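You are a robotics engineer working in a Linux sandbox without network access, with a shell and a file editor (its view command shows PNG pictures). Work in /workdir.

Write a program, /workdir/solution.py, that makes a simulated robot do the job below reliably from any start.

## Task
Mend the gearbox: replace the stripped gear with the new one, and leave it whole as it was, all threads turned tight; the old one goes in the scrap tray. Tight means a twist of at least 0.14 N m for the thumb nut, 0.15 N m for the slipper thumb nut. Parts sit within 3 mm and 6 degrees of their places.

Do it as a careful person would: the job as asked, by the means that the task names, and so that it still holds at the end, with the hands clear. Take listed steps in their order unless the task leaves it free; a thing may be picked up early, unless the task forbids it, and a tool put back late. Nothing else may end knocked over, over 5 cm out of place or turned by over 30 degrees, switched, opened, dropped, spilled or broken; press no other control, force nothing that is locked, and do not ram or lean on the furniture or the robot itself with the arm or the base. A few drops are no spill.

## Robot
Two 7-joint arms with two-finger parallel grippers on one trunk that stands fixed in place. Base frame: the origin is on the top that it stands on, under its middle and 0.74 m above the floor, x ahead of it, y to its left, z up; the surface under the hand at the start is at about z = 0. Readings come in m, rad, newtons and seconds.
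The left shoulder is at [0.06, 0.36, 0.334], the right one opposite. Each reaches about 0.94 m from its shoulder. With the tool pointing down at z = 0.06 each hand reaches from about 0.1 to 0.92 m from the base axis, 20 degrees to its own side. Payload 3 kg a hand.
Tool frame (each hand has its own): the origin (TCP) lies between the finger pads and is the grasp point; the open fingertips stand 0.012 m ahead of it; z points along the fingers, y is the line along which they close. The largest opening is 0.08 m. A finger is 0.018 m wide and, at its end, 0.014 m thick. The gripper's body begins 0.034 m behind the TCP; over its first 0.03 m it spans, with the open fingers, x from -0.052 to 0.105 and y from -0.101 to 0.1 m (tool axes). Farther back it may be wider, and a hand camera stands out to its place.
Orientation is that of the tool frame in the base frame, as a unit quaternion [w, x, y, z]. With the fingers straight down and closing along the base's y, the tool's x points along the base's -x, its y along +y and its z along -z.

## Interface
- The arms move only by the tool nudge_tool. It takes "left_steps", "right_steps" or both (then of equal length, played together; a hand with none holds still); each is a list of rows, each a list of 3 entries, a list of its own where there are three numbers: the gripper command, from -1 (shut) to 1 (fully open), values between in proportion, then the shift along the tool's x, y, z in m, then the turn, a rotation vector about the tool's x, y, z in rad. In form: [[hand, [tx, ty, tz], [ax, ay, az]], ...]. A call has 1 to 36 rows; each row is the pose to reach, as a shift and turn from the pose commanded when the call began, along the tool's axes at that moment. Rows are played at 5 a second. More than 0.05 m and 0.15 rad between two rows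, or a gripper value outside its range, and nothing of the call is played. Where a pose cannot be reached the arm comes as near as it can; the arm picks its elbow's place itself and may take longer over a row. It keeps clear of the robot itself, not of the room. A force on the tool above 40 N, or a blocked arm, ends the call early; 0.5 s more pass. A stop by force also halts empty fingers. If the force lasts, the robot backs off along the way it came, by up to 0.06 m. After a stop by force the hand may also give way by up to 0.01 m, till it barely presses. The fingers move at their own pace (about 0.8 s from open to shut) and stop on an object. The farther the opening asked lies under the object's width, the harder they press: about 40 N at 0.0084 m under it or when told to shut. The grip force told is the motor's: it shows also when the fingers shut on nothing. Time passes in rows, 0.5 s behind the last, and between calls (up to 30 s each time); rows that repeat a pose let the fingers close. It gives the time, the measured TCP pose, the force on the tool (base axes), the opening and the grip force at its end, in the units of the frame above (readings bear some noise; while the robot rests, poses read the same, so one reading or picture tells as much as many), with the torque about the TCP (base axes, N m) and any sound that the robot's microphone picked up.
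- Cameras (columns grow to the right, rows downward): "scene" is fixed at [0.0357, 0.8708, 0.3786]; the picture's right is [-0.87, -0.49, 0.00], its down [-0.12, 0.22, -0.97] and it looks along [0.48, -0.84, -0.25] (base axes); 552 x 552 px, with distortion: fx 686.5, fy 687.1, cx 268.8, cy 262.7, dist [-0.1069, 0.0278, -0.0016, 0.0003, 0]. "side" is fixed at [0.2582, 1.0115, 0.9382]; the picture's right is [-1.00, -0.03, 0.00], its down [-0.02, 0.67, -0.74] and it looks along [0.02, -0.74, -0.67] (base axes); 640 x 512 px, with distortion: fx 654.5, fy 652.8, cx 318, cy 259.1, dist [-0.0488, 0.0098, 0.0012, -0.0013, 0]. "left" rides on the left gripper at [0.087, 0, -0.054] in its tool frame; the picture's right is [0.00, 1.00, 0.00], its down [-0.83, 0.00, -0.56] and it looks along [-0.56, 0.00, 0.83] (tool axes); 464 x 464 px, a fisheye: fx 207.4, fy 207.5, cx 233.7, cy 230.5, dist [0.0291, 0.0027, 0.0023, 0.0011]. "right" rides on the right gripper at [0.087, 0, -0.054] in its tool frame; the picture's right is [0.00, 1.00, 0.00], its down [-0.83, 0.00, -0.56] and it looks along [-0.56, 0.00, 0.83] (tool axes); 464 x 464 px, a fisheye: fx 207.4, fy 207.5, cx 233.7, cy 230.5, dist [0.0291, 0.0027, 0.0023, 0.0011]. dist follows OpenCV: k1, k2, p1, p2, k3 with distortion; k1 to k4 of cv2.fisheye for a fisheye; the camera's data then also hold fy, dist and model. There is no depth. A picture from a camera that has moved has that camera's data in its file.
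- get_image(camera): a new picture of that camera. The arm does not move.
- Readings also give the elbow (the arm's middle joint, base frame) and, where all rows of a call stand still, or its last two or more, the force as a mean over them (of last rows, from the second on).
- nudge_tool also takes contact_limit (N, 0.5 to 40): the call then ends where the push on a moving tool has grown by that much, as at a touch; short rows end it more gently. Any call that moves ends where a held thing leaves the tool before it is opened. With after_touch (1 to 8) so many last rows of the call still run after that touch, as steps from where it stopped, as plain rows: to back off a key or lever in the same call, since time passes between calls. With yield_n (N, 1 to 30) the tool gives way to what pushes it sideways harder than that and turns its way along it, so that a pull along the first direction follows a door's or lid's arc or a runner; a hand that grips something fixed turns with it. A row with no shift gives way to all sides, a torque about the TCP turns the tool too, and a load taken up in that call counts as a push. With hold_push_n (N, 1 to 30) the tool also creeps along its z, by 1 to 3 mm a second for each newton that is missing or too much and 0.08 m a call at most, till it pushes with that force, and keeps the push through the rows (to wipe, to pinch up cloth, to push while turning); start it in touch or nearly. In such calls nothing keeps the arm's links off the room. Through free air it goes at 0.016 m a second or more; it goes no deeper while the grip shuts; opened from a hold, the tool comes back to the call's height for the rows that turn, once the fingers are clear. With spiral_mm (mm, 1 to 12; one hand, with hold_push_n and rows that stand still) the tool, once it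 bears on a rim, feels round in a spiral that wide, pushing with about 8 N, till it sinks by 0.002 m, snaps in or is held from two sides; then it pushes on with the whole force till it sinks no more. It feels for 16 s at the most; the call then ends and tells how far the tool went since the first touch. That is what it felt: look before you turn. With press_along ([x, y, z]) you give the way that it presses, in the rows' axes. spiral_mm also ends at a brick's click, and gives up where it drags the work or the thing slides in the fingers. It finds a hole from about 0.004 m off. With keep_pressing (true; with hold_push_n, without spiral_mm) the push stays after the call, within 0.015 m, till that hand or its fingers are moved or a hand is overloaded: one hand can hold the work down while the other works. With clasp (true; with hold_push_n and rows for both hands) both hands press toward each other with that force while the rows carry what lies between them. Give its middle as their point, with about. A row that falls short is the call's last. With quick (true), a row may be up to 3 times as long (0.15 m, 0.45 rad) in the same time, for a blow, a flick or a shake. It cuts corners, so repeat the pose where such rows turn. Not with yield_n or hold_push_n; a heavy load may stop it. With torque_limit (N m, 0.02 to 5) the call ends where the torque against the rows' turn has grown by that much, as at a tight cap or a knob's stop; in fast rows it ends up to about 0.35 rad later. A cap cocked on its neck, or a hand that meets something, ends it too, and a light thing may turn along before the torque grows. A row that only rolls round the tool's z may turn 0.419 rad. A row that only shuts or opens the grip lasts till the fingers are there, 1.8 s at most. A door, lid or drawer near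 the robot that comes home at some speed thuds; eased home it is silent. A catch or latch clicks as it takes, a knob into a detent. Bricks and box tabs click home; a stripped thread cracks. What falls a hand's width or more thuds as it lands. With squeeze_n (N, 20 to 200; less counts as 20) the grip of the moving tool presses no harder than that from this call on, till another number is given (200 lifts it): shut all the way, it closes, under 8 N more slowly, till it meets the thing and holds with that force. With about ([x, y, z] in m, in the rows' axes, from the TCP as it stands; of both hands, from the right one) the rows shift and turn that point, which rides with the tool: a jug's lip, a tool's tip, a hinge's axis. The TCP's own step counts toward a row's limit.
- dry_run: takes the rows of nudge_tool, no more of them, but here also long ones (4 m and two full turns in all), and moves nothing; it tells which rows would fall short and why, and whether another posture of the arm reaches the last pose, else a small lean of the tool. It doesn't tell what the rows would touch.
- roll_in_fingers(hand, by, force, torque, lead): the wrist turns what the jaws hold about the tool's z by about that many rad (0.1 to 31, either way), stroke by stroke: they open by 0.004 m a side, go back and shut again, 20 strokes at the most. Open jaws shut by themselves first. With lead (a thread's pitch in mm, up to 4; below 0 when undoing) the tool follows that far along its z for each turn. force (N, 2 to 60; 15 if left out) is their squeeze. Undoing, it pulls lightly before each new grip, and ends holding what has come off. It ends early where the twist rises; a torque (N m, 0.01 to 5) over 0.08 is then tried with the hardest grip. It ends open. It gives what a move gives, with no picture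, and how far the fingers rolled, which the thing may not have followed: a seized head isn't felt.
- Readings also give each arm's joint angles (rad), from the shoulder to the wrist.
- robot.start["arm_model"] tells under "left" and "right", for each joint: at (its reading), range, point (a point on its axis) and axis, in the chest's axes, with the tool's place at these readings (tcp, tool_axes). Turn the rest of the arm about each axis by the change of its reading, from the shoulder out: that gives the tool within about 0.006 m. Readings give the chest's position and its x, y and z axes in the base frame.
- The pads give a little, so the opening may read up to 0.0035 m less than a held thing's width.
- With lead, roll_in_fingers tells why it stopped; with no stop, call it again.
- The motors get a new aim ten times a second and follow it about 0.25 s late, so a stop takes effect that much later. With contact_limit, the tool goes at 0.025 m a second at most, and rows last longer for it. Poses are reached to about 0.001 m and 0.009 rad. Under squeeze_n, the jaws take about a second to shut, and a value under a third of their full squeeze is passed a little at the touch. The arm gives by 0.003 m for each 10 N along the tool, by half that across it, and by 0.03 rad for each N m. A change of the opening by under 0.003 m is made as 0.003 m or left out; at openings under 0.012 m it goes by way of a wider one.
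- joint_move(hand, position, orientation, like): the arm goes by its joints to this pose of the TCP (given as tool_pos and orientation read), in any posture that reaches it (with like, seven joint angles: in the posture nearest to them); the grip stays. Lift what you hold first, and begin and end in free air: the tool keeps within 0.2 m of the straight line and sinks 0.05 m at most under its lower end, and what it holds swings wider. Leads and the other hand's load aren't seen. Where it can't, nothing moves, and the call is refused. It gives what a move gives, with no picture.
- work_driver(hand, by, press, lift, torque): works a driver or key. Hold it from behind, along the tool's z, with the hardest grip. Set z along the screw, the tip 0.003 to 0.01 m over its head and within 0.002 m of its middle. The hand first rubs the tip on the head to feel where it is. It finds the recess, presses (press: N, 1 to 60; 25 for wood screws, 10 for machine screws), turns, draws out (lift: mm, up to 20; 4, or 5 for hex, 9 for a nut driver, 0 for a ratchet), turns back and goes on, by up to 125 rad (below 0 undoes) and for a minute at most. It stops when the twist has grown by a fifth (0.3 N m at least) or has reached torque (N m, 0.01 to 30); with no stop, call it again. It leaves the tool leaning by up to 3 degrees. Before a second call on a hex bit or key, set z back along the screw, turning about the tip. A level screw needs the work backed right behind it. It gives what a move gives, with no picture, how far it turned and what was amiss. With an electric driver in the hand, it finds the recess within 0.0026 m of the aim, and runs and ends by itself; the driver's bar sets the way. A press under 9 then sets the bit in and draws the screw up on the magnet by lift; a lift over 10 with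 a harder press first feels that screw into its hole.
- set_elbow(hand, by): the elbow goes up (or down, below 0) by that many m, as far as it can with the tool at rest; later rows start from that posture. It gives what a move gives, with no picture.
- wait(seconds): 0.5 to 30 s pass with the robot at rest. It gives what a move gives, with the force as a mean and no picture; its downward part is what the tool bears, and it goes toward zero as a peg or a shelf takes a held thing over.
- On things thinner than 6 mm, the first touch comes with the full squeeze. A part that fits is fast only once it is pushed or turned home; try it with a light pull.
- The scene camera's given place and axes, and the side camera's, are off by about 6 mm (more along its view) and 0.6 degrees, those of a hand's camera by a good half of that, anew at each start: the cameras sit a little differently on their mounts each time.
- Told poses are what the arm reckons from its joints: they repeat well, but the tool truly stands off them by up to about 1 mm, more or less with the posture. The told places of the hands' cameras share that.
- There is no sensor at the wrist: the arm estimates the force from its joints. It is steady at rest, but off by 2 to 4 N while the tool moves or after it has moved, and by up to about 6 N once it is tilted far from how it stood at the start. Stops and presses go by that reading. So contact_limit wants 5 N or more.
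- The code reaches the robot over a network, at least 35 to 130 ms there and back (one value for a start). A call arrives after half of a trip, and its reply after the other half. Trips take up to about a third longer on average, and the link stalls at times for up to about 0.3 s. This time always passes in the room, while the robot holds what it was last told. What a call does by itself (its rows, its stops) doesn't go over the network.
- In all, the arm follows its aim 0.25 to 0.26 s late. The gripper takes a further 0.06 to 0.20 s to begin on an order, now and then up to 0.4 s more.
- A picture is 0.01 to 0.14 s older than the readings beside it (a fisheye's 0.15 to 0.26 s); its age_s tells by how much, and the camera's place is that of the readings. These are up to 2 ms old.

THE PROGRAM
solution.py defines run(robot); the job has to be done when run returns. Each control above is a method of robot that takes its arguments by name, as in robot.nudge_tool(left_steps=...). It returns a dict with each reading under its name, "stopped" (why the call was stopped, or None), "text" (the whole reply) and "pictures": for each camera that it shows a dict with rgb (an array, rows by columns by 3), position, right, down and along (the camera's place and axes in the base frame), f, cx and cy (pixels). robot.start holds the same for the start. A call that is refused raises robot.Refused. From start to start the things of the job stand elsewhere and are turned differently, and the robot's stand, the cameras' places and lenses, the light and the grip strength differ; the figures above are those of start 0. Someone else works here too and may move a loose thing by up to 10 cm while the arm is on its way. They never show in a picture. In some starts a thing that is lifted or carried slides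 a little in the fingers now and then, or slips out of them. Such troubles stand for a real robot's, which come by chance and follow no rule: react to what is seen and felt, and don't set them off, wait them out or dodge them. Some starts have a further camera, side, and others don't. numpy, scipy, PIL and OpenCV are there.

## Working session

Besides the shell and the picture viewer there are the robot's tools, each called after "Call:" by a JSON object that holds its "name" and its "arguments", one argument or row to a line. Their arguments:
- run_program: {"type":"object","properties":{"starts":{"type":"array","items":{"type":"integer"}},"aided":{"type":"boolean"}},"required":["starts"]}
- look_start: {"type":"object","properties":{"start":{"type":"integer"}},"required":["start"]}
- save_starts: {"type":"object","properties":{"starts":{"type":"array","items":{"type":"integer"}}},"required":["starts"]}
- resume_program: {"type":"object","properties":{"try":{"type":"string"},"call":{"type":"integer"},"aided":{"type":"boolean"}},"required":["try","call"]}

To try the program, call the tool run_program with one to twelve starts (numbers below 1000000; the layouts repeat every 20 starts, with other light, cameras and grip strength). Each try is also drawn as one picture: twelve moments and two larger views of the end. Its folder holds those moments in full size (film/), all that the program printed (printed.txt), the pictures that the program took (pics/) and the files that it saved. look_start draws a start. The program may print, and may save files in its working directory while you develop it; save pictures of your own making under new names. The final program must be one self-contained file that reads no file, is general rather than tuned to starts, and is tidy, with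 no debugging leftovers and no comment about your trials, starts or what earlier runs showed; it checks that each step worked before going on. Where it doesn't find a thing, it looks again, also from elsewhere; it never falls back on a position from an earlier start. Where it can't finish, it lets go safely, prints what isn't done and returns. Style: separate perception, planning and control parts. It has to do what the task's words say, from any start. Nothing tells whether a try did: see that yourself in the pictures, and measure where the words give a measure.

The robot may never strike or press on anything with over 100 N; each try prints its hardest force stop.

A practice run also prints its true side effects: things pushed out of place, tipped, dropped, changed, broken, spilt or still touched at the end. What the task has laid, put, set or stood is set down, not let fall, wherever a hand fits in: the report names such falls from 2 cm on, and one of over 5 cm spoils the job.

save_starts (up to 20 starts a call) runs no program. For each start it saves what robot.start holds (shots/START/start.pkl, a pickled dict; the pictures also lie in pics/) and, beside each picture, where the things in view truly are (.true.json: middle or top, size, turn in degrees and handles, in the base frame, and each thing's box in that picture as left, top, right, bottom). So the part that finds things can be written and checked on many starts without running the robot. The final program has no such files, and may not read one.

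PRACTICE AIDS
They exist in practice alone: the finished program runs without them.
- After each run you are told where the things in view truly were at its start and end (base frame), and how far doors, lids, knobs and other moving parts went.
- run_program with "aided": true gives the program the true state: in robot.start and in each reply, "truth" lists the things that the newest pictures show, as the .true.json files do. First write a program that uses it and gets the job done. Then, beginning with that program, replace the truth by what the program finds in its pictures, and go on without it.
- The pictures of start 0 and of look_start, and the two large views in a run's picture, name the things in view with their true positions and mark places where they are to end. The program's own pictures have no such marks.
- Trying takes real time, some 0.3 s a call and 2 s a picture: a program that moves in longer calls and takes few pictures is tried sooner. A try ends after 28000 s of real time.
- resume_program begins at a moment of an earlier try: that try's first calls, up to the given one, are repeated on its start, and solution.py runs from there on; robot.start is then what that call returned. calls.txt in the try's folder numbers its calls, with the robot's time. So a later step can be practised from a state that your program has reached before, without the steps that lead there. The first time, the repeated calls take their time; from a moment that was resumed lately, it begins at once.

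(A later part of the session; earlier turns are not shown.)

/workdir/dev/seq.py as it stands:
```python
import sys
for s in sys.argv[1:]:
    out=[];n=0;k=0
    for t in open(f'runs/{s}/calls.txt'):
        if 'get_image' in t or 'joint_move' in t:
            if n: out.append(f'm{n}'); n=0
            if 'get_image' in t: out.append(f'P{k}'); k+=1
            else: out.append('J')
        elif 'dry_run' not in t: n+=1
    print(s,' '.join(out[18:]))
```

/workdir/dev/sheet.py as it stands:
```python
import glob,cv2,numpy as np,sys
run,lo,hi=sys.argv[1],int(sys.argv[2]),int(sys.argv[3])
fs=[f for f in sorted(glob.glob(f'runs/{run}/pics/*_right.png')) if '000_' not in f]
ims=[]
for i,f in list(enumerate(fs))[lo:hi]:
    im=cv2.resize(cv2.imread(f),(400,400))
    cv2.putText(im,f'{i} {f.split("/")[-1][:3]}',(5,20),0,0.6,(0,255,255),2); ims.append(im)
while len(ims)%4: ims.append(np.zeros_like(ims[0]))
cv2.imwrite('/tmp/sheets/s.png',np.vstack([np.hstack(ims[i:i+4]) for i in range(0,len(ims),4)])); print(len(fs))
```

Call:
{"name": "run_program", "arguments": {
  "starts": [272,273,274,275,276,277,278,279,280,281,282,283],
  "aided": false
}}

```text
start 272: the program ran to its end; ended at 912 s after 496 calls; force stops 0; side effects: none; picture: runs/041_start272/film.png
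truly, at the start (base frame, m): differential gear middle [0.31, 0.194, 0.034], turned -90.0 degrees; new gear middle [0.234, 0.068, 0.009], turned 153.0 degrees; gear cover middle [0.31, 0.165, 0.037], turned -90.0 degrees; inner slipper plate middle [0.31, 0.131, 0.053], turned -90.0 degrees; slipper spur gear middle [0.31, 0.131, 0.062], turned -90.0 degrees; pressure plate middle [0.31, 0.131, 0.071], turned -90.0 degrees; slipper spring middle [0.31, 0.131, 0.083], turned -90.0 degrees; thumb nut middle [0.31, 0.24, 0.055], turned -90.0 degrees; thumb nut middle [0.31, 0.09, 0.055], turned -90.0 degrees; slipper thumb nut middle [0.31, 0.131, 0.097], turned -90.0 degrees; scrap tray top [0.431, 0.205, 0.004], turned 103.0 degrees; gearbox leaflet middle [0.604, 0.115, 0.133], turned -93.0 degrees; scrap tray middle [0.431, 0.205, 0.011], turned 103.0 degrees; orange t-shirt middle [0.601, 0.59, 0.039], its own corners (two of the hem, then the upper outer ends) [[0.682, 0.585, 0.006], [0.606, 0.567, 0.005], [0.585, 0.688, 0.005], [0.662, 0.517, 0.007]], the middle of its top edge [0.511, 0.643, 0.005], 17% lying open; red lead middle [0.425, -0.194, 0.003]; laundry tub middle [0.61, 0.6, 0.045], turned -90.0 degrees
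truly, at the end (base frame, m): differential gear middle [0.31, 0.194, 0.034], turned -90.0 degrees; new gear middle [0.31, 0.154, 0.031], turned 63.0 degrees; gear cover middle [0.31, 0.165, 0.037], turned -90.0 degrees; inner slipper plate middle [0.31, 0.131, 0.053], turned -120.0 degrees; slipper spur gear middle [0.31, 0.131, 0.062], turned -89.0 degrees; pressure plate middle [0.31, 0.131, 0.071], turned -90.0 degrees; slipper spring middle [0.309, 0.132, 0.083], turned -90.0 degrees; thumb nut middle [0.31, 0.24, 0.055], turned 112.0 degrees; thumb nut middle [0.31, 0.09, 0.055], turned -42.0 degrees; slipper thumb nut middle [0.31, 0.131, 0.097], turned 96.0 degrees; stripped gear middle [0.432, 0.206, 0.013], turned -147.0 degrees; scrap tray top [0.431, 0.205, 0.004], turned 103.0 degrees; scrap tray middle [0.431, 0.205, 0.011], turned 103.0 degrees; gearbox leaflet middle [0.604, 0.115, 0.133], turned -93.0 degrees
The gearbox is mended and the stripped gear is in the scrap tray.

start 273: the program ran to its end; ended at 930 s after 532 calls; force stops 0; side effects: none; picture: runs/041_start273/film.png
truly, at the start (base frame, m): differential gear middle [0.31, 0.194, 0.034], turned -90.0 degrees; new gear middle [0.241, -0.114, 0.009], turned 14.0 degrees; gear cover middle [0.31, 0.165, 0.037], turned -90.0 degrees; slipper spur gear middle [0.31, 0.131, 0.062], turned -90.0 degrees; pressure plate middle [0.31, 0.131, 0.071], turned -90.0 degrees; slipper spring middle [0.31, 0.131, 0.083], turned -90.0 degrees; thumb nut middle [0.31, 0.24, 0.055], turned -90.0 degrees; thumb nut middle [0.31, 0.09, 0.055], turned -90.0 degrees; slipper thumb nut middle [0.31, 0.131, 0.097], turned -90.0 degrees; scrap tray top [0.452, -0.047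, 0.004], turned -88.0 degrees; orange t-shirt middle [0.601, 0.59, 0.039], its own corners (two of the hem, then the upper outer ends) [[0.682, 0.585, 0.006], [0.606, 0.567, 0.005], [0.585, 0.688, 0.005], [0.662, 0.517, 0.007]], the middle of its top edge [0.511, 0.643, 0.005], 17% lying open; laundry tub middle [0.61, 0.6, 0.045], turned -90.0 degrees; gearbox leaflet middle [0.614, 0.152, 0.133], turned -89.0 degrees; scrap tray middle [0.452, -0.047, 0.011], turned -88.0 degrees; red lead middle [0.425, -0.194, 0.003]
truly, at the end (base frame, m): differential gear middle [0.31, 0.194, 0.034], turned -90.0 degrees; new gear middle [0.31, 0.154, 0.031], turned 29.0 degrees; gear cover middle [0.31, 0.165, 0.037], turned -90.0 degrees; slipper spur gear middle [0.31, 0.131, 0.062], turned -84.0 degrees; pressure plate middle [0.31, 0.131, 0.071], turned -113.0 degrees; slipper spring middle [0.31, 0.13, 0.083], turned -90.0 degrees; thumb nut middle [0.31, 0.24, 0.055], turned 43.0 degrees; thumb nut middle [0.31, 0.09, 0.055], turned -51.0 degrees; slipper thumb nut middle [0.31, 0.131, 0.097], turned 103.0 degrees; stripped gear middle [0.456, -0.048, 0.013], turned -179.0 degrees; scrap tray top [0.452, -0.047, 0.004], turned -88.0 degrees; scrap tray middle [0.452, -0.047, 0.011], turned -88.0 degrees; red lead middle [0.425, -0.194, 0.003]; gearbox leaflet middle [0.614, 0.152, 0.133], turned -89.0 degrees; black lead middle [0.335, -0.194, 0.003]; red plug middle [0.447, -0.27, 0.006], turned -179.0 degrees
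Starting over with the pressure plate: the fingers are empty.
The gearbox is mended and the stripped gear is in the scrap tray.

start 274: the program ran to its end; ended at 1040 s after 562 calls; force stops 0; side effects: none; picture: runs/041_start274/film.png
truly, at the start (base frame, m): differential gear middle [0.31, 0.194, 0.034], turned -90.0 degrees; new gear middle [0.192, -0.068, 0.009], turned -123.0 degrees; gear cover middle [0.31, 0.165, 0.037], turned -90.0 degrees; inner slipper plate middle [0.31, 0.131, 0.053], turned -90.0 degrees; slipper spur gear middle [0.31, 0.131, 0.062], turned -90.0 degrees; pressure plate middle [0.31, 0.131, 0.071], turned -90.0 degrees; slipper spring middle [0.31, 0.131, 0.083], turned -90.0 degrees; thumb nut middle [0.31, 0.24, 0.055], turned -90.0 degrees; thumb nut middle [0.31, 0.09, 0.055], turned -90.0 degrees; slipper thumb nut middle [0.31, 0.131, 0.097], turned -90.0 degrees; scrap tray top [0.417, -0.06, 0.004], turned -51.0 degrees; gearbox leaflet middle [0.601, 0.106, 0.133], turned -90.0 degrees; orange t-shirt middle [0.601, 0.59, 0.039], its own corners (two of the hem, then the upper outer ends) [[0.681, 0.586, 0.006], [0.606, 0.567, 0.005], [0.584, 0.689, 0.005], [0.662, 0.517, 0.007]], the middle of its top edge [0.511, 0.643, 0.005], 17% lying open; laundry tub middle [0.61, 0.6, 0.045], turned -90.0 degrees; scrap tray middle [0.417, -0.06, 0.011], turned -51.0 degrees
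truly, at the end (base frame, m): differential gear middle [0.31, 0.194, 0.034], turned -90.0 degrees; new gear middle [0.31, 0.154, 0.031], turned -46.0 degrees; gear cover middle [0.31, 0.165, 0.037], turned -90.0 degrees; inner slipper plate middle [0.31, 0.131, 0.053], turned -105.0 degrees; slipper spur gear middle [0.31, 0.131, 0.062], turned -91.0 degrees; pressure plate middle [0.31, 0.131, 0.071], turned -15.0 degrees; slipper spring middle [0.309, 0.132, 0.083], turned -86.0 degrees; thumb nut middle [0.31, 0.24, 0.055], turned 70.0 degrees; thumb nut middle [0.31, 0.09, 0.055], turned -82.0 degrees; slipper thumb nut middle [0.31, 0.131, 0.097], turned 105.0 degrees; stripped gear middle [0.417, -0.059, 0.013], turned -162.0 degrees; scrap tray top [0.417, -0.06, 0.004], turned -51.0 degrees; scrap tray middle [0.417, -0.06, 0.011], turned -51.0 degrees; red lead middle [0.425, -0.194, 0.003]; black lead middle [0.335, -0.194, 0.003]; gearbox leaflet middle [0.601, 0.106, 0.133], turned -90.0 degrees
Starting over with the pressure plate: the fingers are empty.
The gearbox is mended and the stripped gear is in the scrap tray.

start 275: the program ran to its end; ended at 948 s after 543 calls; force stops 0; side effects: none; picture: runs/041_start275/film.png
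truly, at the start (base frame, m): differential gear middle [0.31, 0.244, 0.034], turned -90.0 degrees; new gear middle [0.171, -0.006, 0.009], turned -45.0 degrees; gear cover middle [0.31, 0.215, 0.037], turned -90.0 degrees; slipper spur gear middle [0.31, 0.181, 0.062], turned -90.0 degrees; pressure plate middle [0.31, 0.181, 0.071], turned -90.0 degrees; slipper spring middle [0.31, 0.181, 0.083], turned -90.0 degrees; thumb nut middle [0.31, 0.29, 0.055], turned -90.0 degrees; thumb nut middle [0.31, 0.14, 0.055], turned -90.0 degrees; slipper thumb nut middle [0.31, 0.181, 0.097], turned -90.0 degrees; scrap tray top [0.286, -0.009, 0.004], turned 157.0 degrees; gearbox leaflet middle [0.532, 0.205, 0.133], turned -74.0 degrees; red lead middle [0.425, -0.144, 0.003]; orange t-shirt middle [0.601, 0.64, 0.039], its own corners (two of the hem, then the upper outer ends) [[0.682, 0.635, 0.006], [0.606, 0.617, 0.005], [0.585, 0.738, 0.005], [0.662, 0.567, 0.007]], the middle of its top edge [0.511, 0.693, 0.005], 17% lying open; laundry tub middle [0.61, 0.65, 0.045], turned -90.0 degrees; scrap tray middle [0.286, -0.009, 0.011], turned 157.0 degrees; red plug middle [0.447, -0.22, 0.006], turned -179.0 degrees
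truly, at the end (base frame, m): differential gear middle [0.31, 0.244, 0.034], turned -90.0 degrees; new gear middle [0.31, 0.204, 0.031], turned 1.0 degrees; gear cover middle [0.31, 0.215, 0.037], turned -90.0 degrees; slipper spur gear middle [0.31, 0.181, 0.062], turned -103.0 degrees; pressure plate middle [0.31, 0.181, 0.071], turned -118.0 degrees; slipper spring middle [0.311, 0.18, 0.083], turned -15.0 degrees; thumb nut middle [0.31, 0.29, 0.055], turned 104.0 degrees; thumb nut middle [0.31, 0.14, 0.055], turned -106.0 degrees; slipper thumb nut middle [0.31, 0.181, 0.097], turned 114.0 degrees; stripped gear middle [0.285, -0.01, 0.013], turned -105.0 degrees; scrap tray top [0.286, -0.009, 0.004], turned 157.0 degrees; scrap tray middle [0.286, -0.009, 0.011], turned 157.0 degrees; white lead middle [0.245, -0.144, 0.003]; black lead middle [0.335, -0.144, 0.003]; red lead middle [0.425, -0.144, 0.003]; white plug middle [0.267, -0.218, 0.006], turned -148.0 degrees
The gearbox is mended and the stripped gear is in the scrap tray.

start 276: the program ran to its end; ended at 943 s after 547 calls; force stops 0; side effects: none; picture: runs/041_start276/film.png
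truly, at the start (base frame, m): differential gear middle [0.31, 0.194, 0.034], turned -90.0 degrees; new gear middle [0.29, -0.144, 0.009], turned 9.0 degrees; gear cover middle [0.31, 0.165, 0.037], turned -90.0 degrees; slipper spur gear middle [0.31, 0.131, 0.062], turned -90.0 degrees; pressure plate middle [0.31, 0.131, 0.071], turned -90.0 degrees; slipper spring middle [0.31, 0.131, 0.083], turned -90.0 degrees; thumb nut middle [0.31, 0.24, 0.055], turned -90.0 degrees; thumb nut middle [0.31, 0.09, 0.055], turned -90.0 degrees; slipper thumb nut middle [0.31, 0.131, 0.097], turned -90.0 degrees; scrap tray top [0.303, -0.029, 0.004], turned 64.0 degrees; gearbox leaflet middle [0.539, 0.097, 0.133], turned -91.0 degrees; orange t-shirt middle [0.601, 0.59, 0.039], its own corners (two of the hem, then the upper outer ends) [[0.682, 0.585, 0.006], [0.606, 0.567, 0.005], [0.585, 0.688, 0.005], [0.662, 0.517, 0.007]], the middle of its top edge [0.511, 0.643, 0.005], 17% lying open; laundry tub middle [0.61, 0.6, 0.045], turned -90.0 degrees; red lead middle [0.425, -0.194, 0.003]; red plug middle [0.447, -0.27, 0.006], turned -179.0 degrees
truly, at the end (base frame, m): differential gear middle [0.31, 0.194, 0.034], turned -90.0 degrees; new gear middle [0.31, 0.154, 0.031], turned -78.0 degrees; gear cover middle [0.31, 0.165, 0.037], turned -90.0 degrees; slipper spur gear middle [0.31, 0.131, 0.062], turned -89.0 degrees; pressure plate middle [0.31, 0.131, 0.071], turned -105.0 degrees; slipper spring middle [0.311, 0.13, 0.083], turned -14.0 degrees; thumb nut middle [0.31, 0.24, 0.055], turned -20.0 degrees; thumb nut middle [0.31, 0.09, 0.055], turned -80.0 degrees; slipper thumb nut middle [0.31, 0.131, 0.097], turned 75.0 degrees; stripped gear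 middle [0.304, -0.028, 0.013], turned -46.0 degrees; scrap tray top [0.303, -0.029, 0.004], turned 64.0 degrees; scrap tray middle [0.303, -0.029, 0.011], turned 64.0 degrees; black lead middle [0.335, -0.194, 0.003]; white lead middle [0.245, -0.194, 0.003]; gearbox leaflet middle [0.539, 0.097, 0.133], turned -91.0 degrees; red lead middle [0.425, -0.194, 0.003]
The gearbox is mended and the stripped gear is in the scrap tray.

start 277: the program ran to its end; ended at 936 s after 527 calls; force stops 0; side effects: none; picture: runs/041_start277/film.png
truly, at the start (base frame, m): differential gear middle [0.31, 0.244, 0.034], turned -90.0 degrees; new gear middle [0.344, 0.017, 0.009], turned 169.0 degrees; gear cover middle [0.31, 0.215, 0.037], turned -90.0 degrees; slipper spur gear middle [0.31, 0.181, 0.062], turned -90.0 degrees; pressure plate middle [0.31, 0.181, 0.071], turned -90.0 degrees; slipper spring middle [0.31, 0.181, 0.083], turned -90.0 degrees; thumb nut middle [0.31, 0.29, 0.055], turned -90.0 degrees; thumb nut middle [0.31, 0.14, 0.055], turned -90.0 degrees; slipper thumb nut middle [0.31, 0.181, 0.097], turned -90.0 degrees; scrap tray top [0.18, 0.008, 0.004], turned 12.0 degrees; gearbox leaflet middle [0.524, 0.179, 0.133], turned -78.0 degrees; orange t-shirt middle [0.601, 0.64, 0.039], its own corners (two of the hem, then the upper outer ends) [[0.681, 0.636, 0.006], [0.606, 0.617, 0.005], [0.584, 0.739, 0.005], [0.662, 0.567, 0.007]], the middle of its top edge [0.511, 0.693, 0.005], 17% lying open; laundry tub middle [0.61, 0.65, 0.045], turned -90.0 degrees; red lead middle [0.425, -0.144, 0.003]; red plug middle [0.447, -0.22, 0.006], turned -179.0 degrees; black lead middle [0.335, -0.144, 0.003]
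truly, at the end (base frame, m): differential gear middle [0.31, 0.244, 0.034], turned -90.0 degrees; new gear middle [0.31, 0.204, 0.031], turned 154.0 degrees; gear cover middle [0.31, 0.215, 0.037], turned -90.0 degrees; slipper spur gear middle [0.31, 0.181, 0.062], turned -91.0 degrees; pressure plate middle [0.31, 0.181, 0.071], turned -90.0 degrees; slipper spring middle [0.311, 0.18, 0.083], turned -105.0 degrees; thumb nut middle [0.31, 0.29, 0.055], turned -25.0 degrees; thumb nut middle [0.31, 0.14, 0.055], turned -73.0 degrees; slipper thumb nut middle [0.31, 0.181, 0.097], turned 122.0 degrees; stripped gear middle [0.18, 0.007, 0.013], turned -98.0 degrees; scrap tray top [0.18, 0.008, 0.004], turned 12.0 degrees; scrap tray middle [0.18, 0.008, 0.011], turned 12.0 degrees; white lead middle [0.245, -0.144, 0.003]; black lead middle [0.335, -0.144, 0.003]; white plug middle [0.223, -0.218, 0.006], turned -137.0 degrees; white plug middle [0.267, -0.218, 0.006], turned -148.0 degrees
The gearbox is mended and the stripped gear is in the scrap tray.

start 278: the program ran to its end; ended at 888 s after 504 calls; force stops 0; side effects: none; picture: runs/041_start278/film.png
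truly, at the start (base frame, m): differential gear middle [0.31, 0.194, 0.034], turned -90.0 degrees; new gear middle [0.262, -0.001, 0.009], turned -75.0 degrees; gear cover middle [0.31, 0.165, 0.037], turned -90.0 degrees; inner slipper plate middle [0.31, 0.131, 0.053], turned -90.0 degrees; slipper spur gear middle [0.31, 0.131, 0.062], turned -90.0 degrees; pressure plate middle [0.31, 0.131, 0.071], turned -90.0 degrees; slipper spring middle [0.31, 0.131, 0.083], turned -90.0 degrees; thumb nut middle [0.31, 0.24, 0.055], turned -90.0 degrees; thumb nut middle [0.31, 0.09, 0.055], turned -90.0 degrees; slipper thumb nut middle [0.31, 0.131, 0.097], turned -90.0 degrees; scrap tray top [0.437, 0.024, 0.004], turned -69.0 degrees; scrap tray middle [0.437, 0.024, 0.011], turned -69.0 degrees; gearbox leaflet middle [0.615, 0.211, 0.133], turned -89.0 degrees; red lead middle [0.425, -0.194, 0.003]; orange t-shirt middle [0.601, 0.59, 0.039], its own corners (two of the hem, then the upper outer ends) [[0.682, 0.585, 0.006], [0.606, 0.567, 0.005], [0.585, 0.688, 0.005], [0.662, 0.517, 0.007]], the middle of its top edge [0.511, 0.643, 0.005], 17% lying open; laundry tub middle [0.61, 0.6, 0.045], turned -90.0 degrees
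truly, at the end (base frame, m): differential gear middle [0.31, 0.194, 0.034], turned -90.0 degrees; new gear middle [0.31, 0.154, 0.031], turned -30.0 degrees; gear cover middle [0.31, 0.165, 0.037], turned -90.0 degrees; inner slipper plate middle [0.31, 0.131, 0.053], turned 133.0 degrees; slipper spur gear middle [0.31, 0.131, 0.062], turned -91.0 degrees; pressure plate middle [0.31, 0.131, 0.071], turned -93.0 degrees; slipper spring middle [0.31, 0.129, 0.083], turned -96.0 degrees; thumb nut middle [0.31, 0.24, 0.055], turned 6.0 degrees; thumb nut middle [0.31, 0.09, 0.055], turned -65.0 degrees; slipper thumb nut middle [0.31, 0.131, 0.097], turned 105.0 degrees; stripped gear middle [0.44, 0.025, 0.013], turned -139.0 degrees; scrap tray top [0.437, 0.024, 0.004], turned -69.0 degrees; scrap tray middle [0.437, 0.024, 0.011], turned -69.0 degrees; gearbox leaflet middle [0.615, 0.211, 0.133], turned -89.0 degrees; red lead middle [0.425, -0.194, 0.003]; black lead middle [0.335, -0.194, 0.003]
The gearbox is mended and the stripped gear is in the scrap tray.

start 279: the program ran to its end; ended at 946 s after 526 calls; force stops 0; side effects: none; picture: runs/041_start279/film.png
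truly, at the start (base frame, m): differential gear middle [0.31, 0.194, 0.034], turned -90.0 degrees; new gear middle [0.33, -0.01, 0.009], turned 12.0 degrees; gear cover middle [0.31, 0.165, 0.037], turned -90.0 degrees; slipper spur gear middle [0.31, 0.131, 0.062], turned -90.0 degrees; pressure plate middle [0.31, 0.131, 0.071], turned -90.0 degrees; slipper spring middle [0.31, 0.131, 0.083], turned -90.0 degrees; thumb nut middle [0.31, 0.24, 0.055], turned -90.0 degrees; thumb nut middle [0.31, 0.09, 0.055], turned -90.0 degrees; slipper thumb nut middle [0.31, 0.131, 0.097], turned -90.0 degrees; scrap tray top [0.145, 0.087, 0.004], turned -139.0 degrees; gearbox leaflet middle [0.567, 0.087, 0.133], turned -81.0 degrees; orange t-shirt middle [0.601, 0.59, 0.039], its own corners (two of the hem, then the upper outer ends) [[0.681, 0.586, 0.006], [0.606, 0.567, 0.005], [0.584, 0.689, 0.005], [0.662, 0.517, 0.007]], the middle of its top edge [0.511, 0.643, 0.005], 17% lying open; laundry tub middle [0.61, 0.6, 0.045], turned -90.0 degrees
truly, at the end (base frame, m): differential gear middle [0.31, 0.194, 0.034], turned -90.0 degrees; new gear middle [0.31, 0.154, 0.031], turned -17.0 degrees; gear cover middle [0.31, 0.165, 0.037], turned -90.0 degrees; slipper spur gear middle [0.31, 0.131, 0.062], turned -89.0 degrees; pressure plate middle [0.31, 0.131, 0.071], turned -75.0 degrees; slipper spring middle [0.311, 0.13, 0.083], turned -61.0 degrees; thumb nut middle [0.31, 0.24, 0.055], turned 147.0 degrees; thumb nut middle [0.31, 0.09, 0.055], turned -73.0 degrees; slipper thumb nut middle [0.31, 0.131, 0.097], turned 76.0 degrees; stripped gear middle [0.143, 0.091, 0.013], turned -68.0 degrees; scrap tray top [0.145, 0.087, 0.004], turned -139.0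 degrees; scrap tray middle [0.145, 0.087, 0.011], turned -139.0 degrees; white lead middle [0.245, -0.194, 0.003]; black lead middle [0.335, -0.194, 0.003]; white plug middle [0.223, -0.268, 0.006], turned -137.0 degrees; white plug middle [0.267, -0.268, 0.006], turned -148.0 degrees
The gearbox is mended and the stripped gear is in the scrap tray.

start 280: the program ran to its end; ended at 1081 s after 598 calls; force stops 0; side effects: none; picture: runs/041_start280/film.png
truly, at the start (base frame, m): differential gear middle [0.31, 0.194, 0.034], turned -90.0 degrees; new gear middle [0.335, 0.323, 0.009], turned 172.0 degrees; gear cover middle [0.31, 0.165, 0.037], turned -90.0 degrees; inner slipper plate middle [0.31, 0.131, 0.053], turned -90.0 degrees; slipper spur gear middle [0.31, 0.131, 0.062], turned -90.0 degrees; pressure plate middle [0.31, 0.131, 0.071], turned -90.0 degrees; slipper spring middle [0.31, 0.131, 0.083], turned -90.0 degrees; thumb nut middle [0.31, 0.24, 0.055], turned -90.0 degrees; thumb nut middle [0.31, 0.09, 0.055], turned -90.0 degrees; slipper thumb nut middle [0.31, 0.131, 0.097], turned -90.0 degrees; scrap tray top [0.359, -0.05, 0.004], turned 129.0 degrees; orange t-shirt middle [0.601, 0.59, 0.039], its own corners (two of the hem, then the upper outer ends) [[0.682, 0.585, 0.006], [0.606, 0.567, 0.005], [0.585, 0.688, 0.005], [0.662, 0.517, 0.007]], the middle of its top edge [0.511, 0.643, 0.005], 17% lying open; gearbox leaflet middle [0.594, 0.204, 0.133], turned -85.0 degrees; laundry tub middle [0.61, 0.6, 0.045], turned -90.0 degrees; scrap tray middle [0.359, -0.05, 0.011], turned 129.0 degrees; red lead middle [0.425, -0.194, 0.003]
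truly, at the end (base frame, m): differential gear middle [0.31, 0.194, 0.034], turned -90.0 degrees; new gear middle [0.31, 0.154, 0.031], turned -132.0 degrees; gear cover middle [0.31, 0.165, 0.037], turned -90.0 degrees; slipper spur gear middle [0.31, 0.131, 0.062], turned -105.0 degrees; pressure plate middle [0.31, 0.131, 0.071], turned -90.0 degrees; slipper spring middle [0.31, 0.129, 0.083], turned -89.0 degrees; thumb nut middle [0.31, 0.24, 0.055], turned -53.0 degrees; thumb nut middle [0.31, 0.09, 0.055], turned 161.0 degrees; slipper thumb nut middle [0.31, 0.131, 0.097], turned 163.0 degrees; stripped gear middle [0.358, -0.05, 0.013], turned -121.0 degrees; scrap tray top [0.359, -0.05, 0.004], turned 129.0 degrees; scrap tray middle [0.359, -0.05, 0.011], turned 129.0 degrees; black lead middle [0.335, -0.194, 0.003]; red lead middle [0.425, -0.194, 0.003]; white lead middle [0.245, -0.194, 0.003]; black plug middle [0.357, -0.27, 0.006], turned -179.0 degrees
Starting over with the inner slipper plate: the fingers are empty.
Starting over with the spur gear: the fingers are empty.
The gearbox is mended and the stripped gear is in the scrap tray.

start 281: the program ran to its end; ended at 1084 s after 593 calls; force stops 0; side effects: none; picture: runs/041_start281/film.png
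truly, at the start (base frame, m): differential gear middle [0.31, 0.294, 0.034], turned -90.0 degrees; new gear middle [0.17, 0.014, 0.009], turned -155.0 degrees; gear cover middle [0.31, 0.265, 0.037], turned -90.0 degrees; inner slipper plate middle [0.31, 0.231, 0.053], turned -90.0 degrees; slipper spur gear middle [0.31, 0.231, 0.062], turned -90.0 degrees; pressure plate middle [0.31, 0.231, 0.071], turned -90.0 degrees; slipper spring middle [0.31, 0.231, 0.083], turned -90.0 degrees; thumb nut middle [0.31, 0.34, 0.055], turned -90.0 degrees; thumb nut middle [0.31, 0.19, 0.055], turned -90.0 degrees; slipper thumb nut middle [0.31, 0.231, 0.097], turned -90.0 degrees; scrap tray top [0.159, 0.178, 0.004], turned 112.0 degrees; gearbox leaflet middle [0.53, 0.287, 0.133], turned -86.0 degrees; red lead middle [0.425, -0.094, 0.003]; red plug middle [0.447, -0.17, 0.006], turned -179.0 degrees; red plug middle [0.403, -0.17, 0.006], turned -179.0 degrees; black lead middle [0.335, -0.094, 0.003]
truly, at the end (base frame, m): differential gear middle [0.31, 0.294, 0.034], turned -90.0 degrees; new gear middle [0.31, 0.254, 0.031], turned -65.0 degrees; gear cover middle [0.31, 0.265, 0.037], turned -90.0 degrees; inner slipper plate middle [0.31, 0.231, 0.053], turned 104.0 degrees; slipper spur gear middle [0.31, 0.231, 0.062], turned -90.0 degrees; pressure plate middle [0.31, 0.231, 0.071], turned -90.0 degrees; slipper spring middle [0.31, 0.23, 0.083], turned -90.0 degrees; thumb nut middle [0.31, 0.34, 0.055], turned 118.0 degrees; thumb nut middle [0.31, 0.19, 0.055], turned -10.0 degrees; slipper thumb nut middle [0.31, 0.231, 0.097], turned 77.0 degrees; stripped gear middle [0.158, 0.178, 0.013], turned -177.0 degrees; scrap tray top [0.159, 0.178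, 0.004], turned 112.0 degrees; scrap tray middle [0.159, 0.178, 0.011], turned 112.0 degrees; white lead middle [0.245, -0.094, 0.003]; black lead middle [0.335, -0.094, 0.003]; gearbox leaflet middle [0.53, 0.287, 0.133], turned -86.0 degrees
Starting over with the gear cover: the gear cover does not go home.
The gearbox is mended and the stripped gear is in the scrap tray.

start 282: the program ran to its end; ended at 956 s after 514 calls; force stops 0; side effects: none; picture: runs/041_start282/film.png
truly, at the start (base frame, m): differential gear middle [0.31, 0.194, 0.034], turned -90.0 degrees; new gear middle [0.373, 0.014, 0.009], turned -7.0 degrees; gear cover middle [0.31, 0.165, 0.037], turned -90.0 degrees; slipper spur gear middle [0.31, 0.131, 0.062], turned -90.0 degrees; pressure plate middle [0.31, 0.131, 0.071], turned -90.0 degrees; slipper spring middle [0.31, 0.131, 0.083], turned -90.0 degrees; thumb nut middle [0.31, 0.24, 0.055], turned -90.0 degrees; thumb nut middle [0.31, 0.09, 0.055], turned -90.0 degrees; slipper thumb nut middle [0.31, 0.131, 0.097], turned -90.0 degrees; scrap tray top [0.126, 0.023, 0.004], turned -165.0 degrees; gearbox leaflet middle [0.565, 0.112, 0.133], turned -85.0 degrees; orange t-shirt middle [0.601, 0.59, 0.039], its own corners (two of the hem, then the upper outer ends) [[0.682, 0.585, 0.006], [0.606, 0.567, 0.005], [0.585, 0.688, 0.005], [0.662, 0.517, 0.007]], the middle of its top edge [0.511, 0.643, 0.005], 17% lying open; laundry tub middle [0.61, 0.6, 0.045], turned -90.0 degrees; red lead middle [0.425, -0.194, 0.003]
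truly, at the end (base frame, m): differential gear middle [0.31, 0.194, 0.034], turned -90.0 degrees; new gear middle [0.31, 0.154, 0.031], turned -47.0 degrees; gear cover middle [0.31, 0.165, 0.037], turned -90.0 degrees; slipper spur gear middle [0.31, 0.131, 0.062], turned -90.0 degrees; pressure plate middle [0.31, 0.131, 0.071], turned -90.0 degrees; slipper spring middle [0.311, 0.13, 0.083], turned -96.0 degrees; thumb nut middle [0.31, 0.24, 0.055], turned 123.0 degrees; thumb nut middle [0.31, 0.09, 0.055], turned -72.0 degrees; slipper thumb nut middle [0.31, 0.131, 0.097], turned 171.0 degrees; stripped gear middle [0.124, 0.024, 0.013], turned -55.0 degrees; scrap tray top [0.126, 0.023, 0.004], turned -165.0 degrees; scrap tray middle [0.126, 0.023, 0.011], turned -165.0 degrees; white lead middle [0.245, -0.194, 0.003]; black lead middle [0.335, -0.194, 0.003]; white plug middle [0.223, -0.268, 0.006], turned -137.0 degrees; white plug middle [0.267, -0.268, 0.006], turned -148.0 degrees
The gearbox is mended and the stripped gear is in the scrap tray.

start 283: the program ran to its end; ended at 990 s after 536 calls; force stops 0; side effects: none; picture: runs/041_start283/film.png
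truly, at the start (base frame, m): differential gear middle [0.31, 0.194, 0.034], turned -90.0 degrees; new gear middle [0.248, 0.193, 0.009], turned -81.0 degrees; gear cover middle [0.31, 0.165, 0.037], turned -90.0 degrees; slipper spur gear middle [0.31, 0.131, 0.062], turned -90.0 degrees; pressure plate middle [0.31, 0.131, 0.071], turned -90.0 degrees; slipper spring middle [0.31, 0.131, 0.083], turned -90.0 degrees; thumb nut middle [0.31, 0.24, 0.055], turned -90.0 degrees; thumb nut middle [0.31, 0.09, 0.055], turned -90.0 degrees; slipper thumb nut middle [0.31, 0.131, 0.097], turned -90.0 degrees; scrap tray top [0.373, -0.002, 0.004], turned 39.0 degrees; gearbox leaflet middle [0.586, 0.159, 0.133], turned -90.0 degrees; scrap tray middle [0.373, -0.002, 0.011], turned 39.0 degrees; red lead middle [0.425, -0.194, 0.003]; orange t-shirt middle [0.601, 0.59, 0.039], its own corners (two of the hem, then the upper outer ends) [[0.681, 0.586, 0.006], [0.606, 0.567, 0.005], [0.584, 0.689, 0.005], [0.662, 0.517, 0.007]], the middle of its top edge [0.511, 0.643, 0.005], 17% lying open; black lead middle [0.335, -0.194, 0.003]; red plug middle [0.447, -0.27, 0.006], turned -179.0 degrees
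truly, at the end (base frame, m): differential gear middle [0.31, 0.194, 0.034], turned -90.0 degrees; new gear middle [0.31, 0.154, 0.031], turned -171.0 degrees; gear cover middle [0.31, 0.165, 0.037], turned -90.0 degrees; slipper spur gear middle [0.31, 0.131, 0.062], turned -90.0 degrees; pressure plate middle [0.31, 0.131, 0.071], turned -90.0 degrees; slipper spring middle [0.31, 0.13, 0.083], turned -90.0 degrees; thumb nut middle [0.31, 0.24, 0.055], turned -11.0 degrees; thumb nut middle [0.31, 0.09, 0.055], turned -75.0 degrees; slipper thumb nut middle [0.31, 0.131, 0.097], turned 107.0 degrees; stripped gear middle [0.374, -0.002, 0.013], turned -71.0 degrees; scrap tray top [0.373, -0.002, 0.004], turned 39.0 degrees; scrap tray middle [0.373, -0.002, 0.011], turned 39.0 degrees; black lead middle [0.335, -0.194, 0.003]; gearbox leaflet middle [0.586, 0.159, 0.133], turned -90.0 degrees; red lead middle [0.425, -0.194, 0.003]; white lead middle [0.245, -0.194, 0.003]
The gearbox is mended and the stripped gear is in the scrap tray.
```

View /workdir/runs/041_start280/film.png

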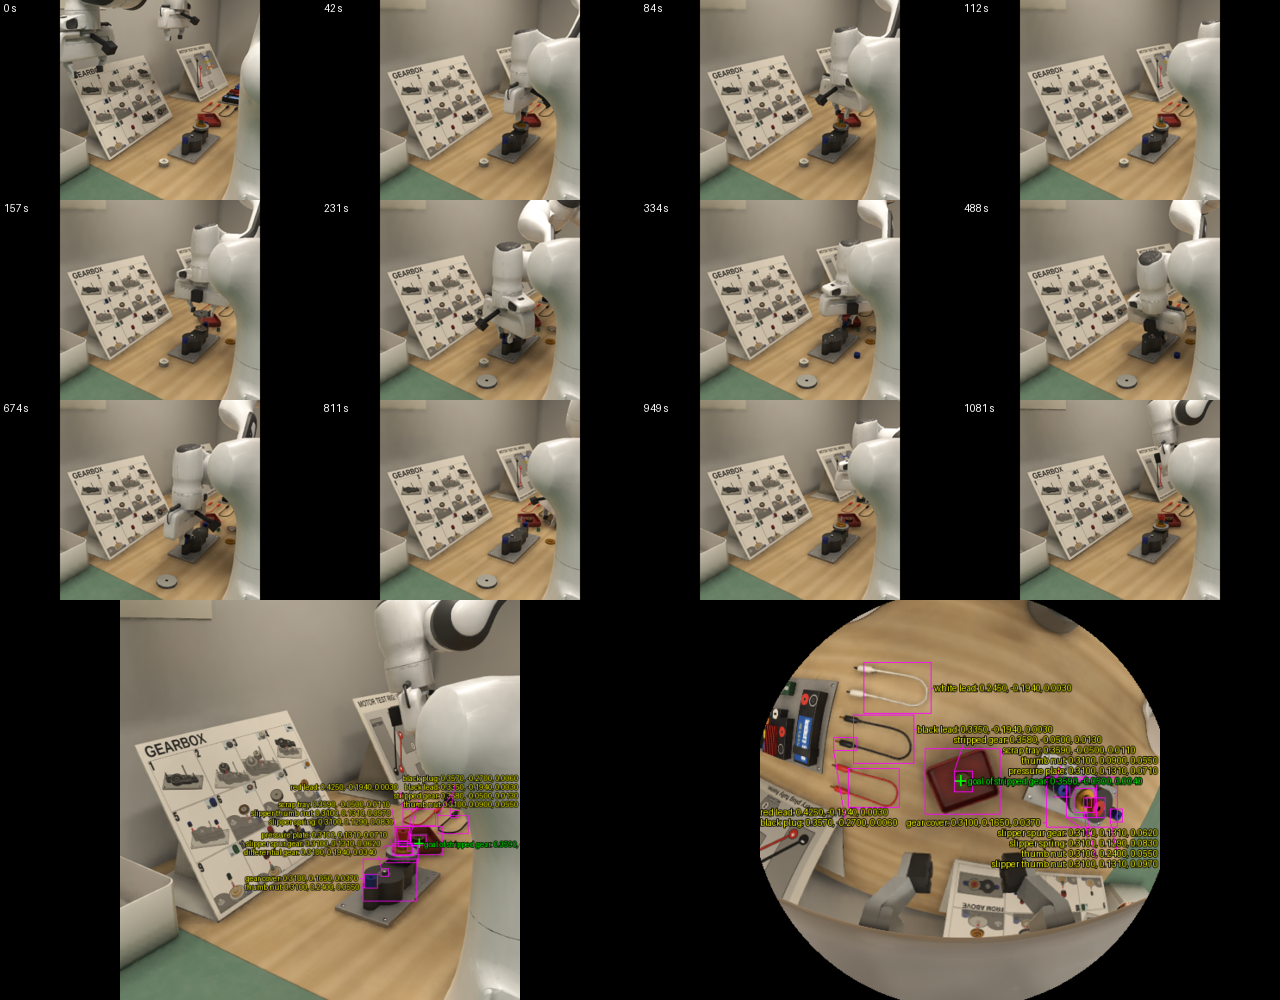

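```bash
cd /workdir; python3 dev/seq.py 041_start273 041_start274 041_start280 041_start281; grep -n "spiral" runs/041_start281/calls.txt | cut -c1-260 | head -20
```

```text
041_start273 m20 P8 m11 P9 m11 P10 m6 P11 m1 P12 m1 P13 m1 P14 m2 P15 m5 P16 m11 P17 m11 P18 m24 P19 m38 P20 m11 P21 m11 P22 m4 P23 m2 P24 m10 P25 m2 P26 m11 P27 m2 P28 m51 P29 m2 P30 m35 P31 m2 P32 m10 P33 m2 P34 m10 P35 m2 P36 m10 P37 m2 P38 m10 P39 m2 P40 m36 P41 m1 P42 m1 P43 m1 P44
041_start274 m20 P8 m11 P9 m11 P10 m11 P11 m11 P12 m24 P13 m6 J m35 P14 m11 P15 m13 P16 m4 P17 m2 P18 m10 P19 m2 P20 m11 P21 m2 P22 m64 P23 m2 P24 m35 P25 m2 P26 m10 P27 m2 P28 m10 P29 m2 P30 m7 P31 m1 P32 m1 P33 m1 P34 m1 P35 m1 P36 m1 P37 m1 P38 m2 P39 m10 P40 m2 P41 m10 P42 m2 P43 m36 P44 m1 P45 m1 P46 m1 P47
041_start280 m20 P8 m11 P9 m11 P10 m11 P11 m11 P12 m25 P13 m39 P14 m11 P15 m11 P16 m4 P17 m2 P18 m11 P19 m2 P20 m10 P21 m2 P22 m47 P23 m2 P24 m36 P25 m2 J m2 P26 m7 P27 m1 P28 m1 P29 m1 P30 m1 P31 m1 P32 m1 P33 m1 P34 m2 P35 m11 J m1 P36 m2 P37 m9 P38 m3 P39 m1 P40 m1 P41 m2 P42 m10 P43 m2 P44 m10 P45 m2 P46 m10 P47 m2 P48 m40 P49 m1 P50 m1 P51 m1 P52
041_start281 m20 P8 m11 P9 m11 P10 m13 P11 m15 P12 m26 P13 m38 P14 m12 P15 m11 P16 m4 P17 m2 P18 m10 P19 m2 P20 m13 P21 m5 P22 m1 P23 m1 P24 m1 P25 m9 P26 m5 P27 m1 P28 m1 P29 m1 P30 m2 P31 m10 P32 m2 P33 m51 P34 m2 P35 m36 P36 m4 P37 m10 P38 m4 P39 m12 P40 m2 P41 m10 P42 m2 P43 m10 P44 m2 P45 m36 P46 m1 P47 m1 P48 m1 P49
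```

```bash
cd /workdir && python3 dev/sheet.py 041_start281 19 35; ls runs/041_start281/pics | head -3; sed -n '1,3p' runs/041_start281/calls.txt | cut -c1-200; ls runs/041_start281/pics/*_right.png | sed -n '21,34p' | xargs -n1 basename | tr '\n' ' '
```

```text
50
000_left.json
000_left.png
000_right.json
1 1.0 s nudge_tool
2 1.8 s nudge_tool
3 1.9 s dry_run
300_right.png 306_right.png 325_right.png 334_right.png 338_right.png 342_right.png 346_right.png 362_right.png 371_right.png 375_right.png 379_right.png 383_right.png 390_right.png 403_right.png 
```

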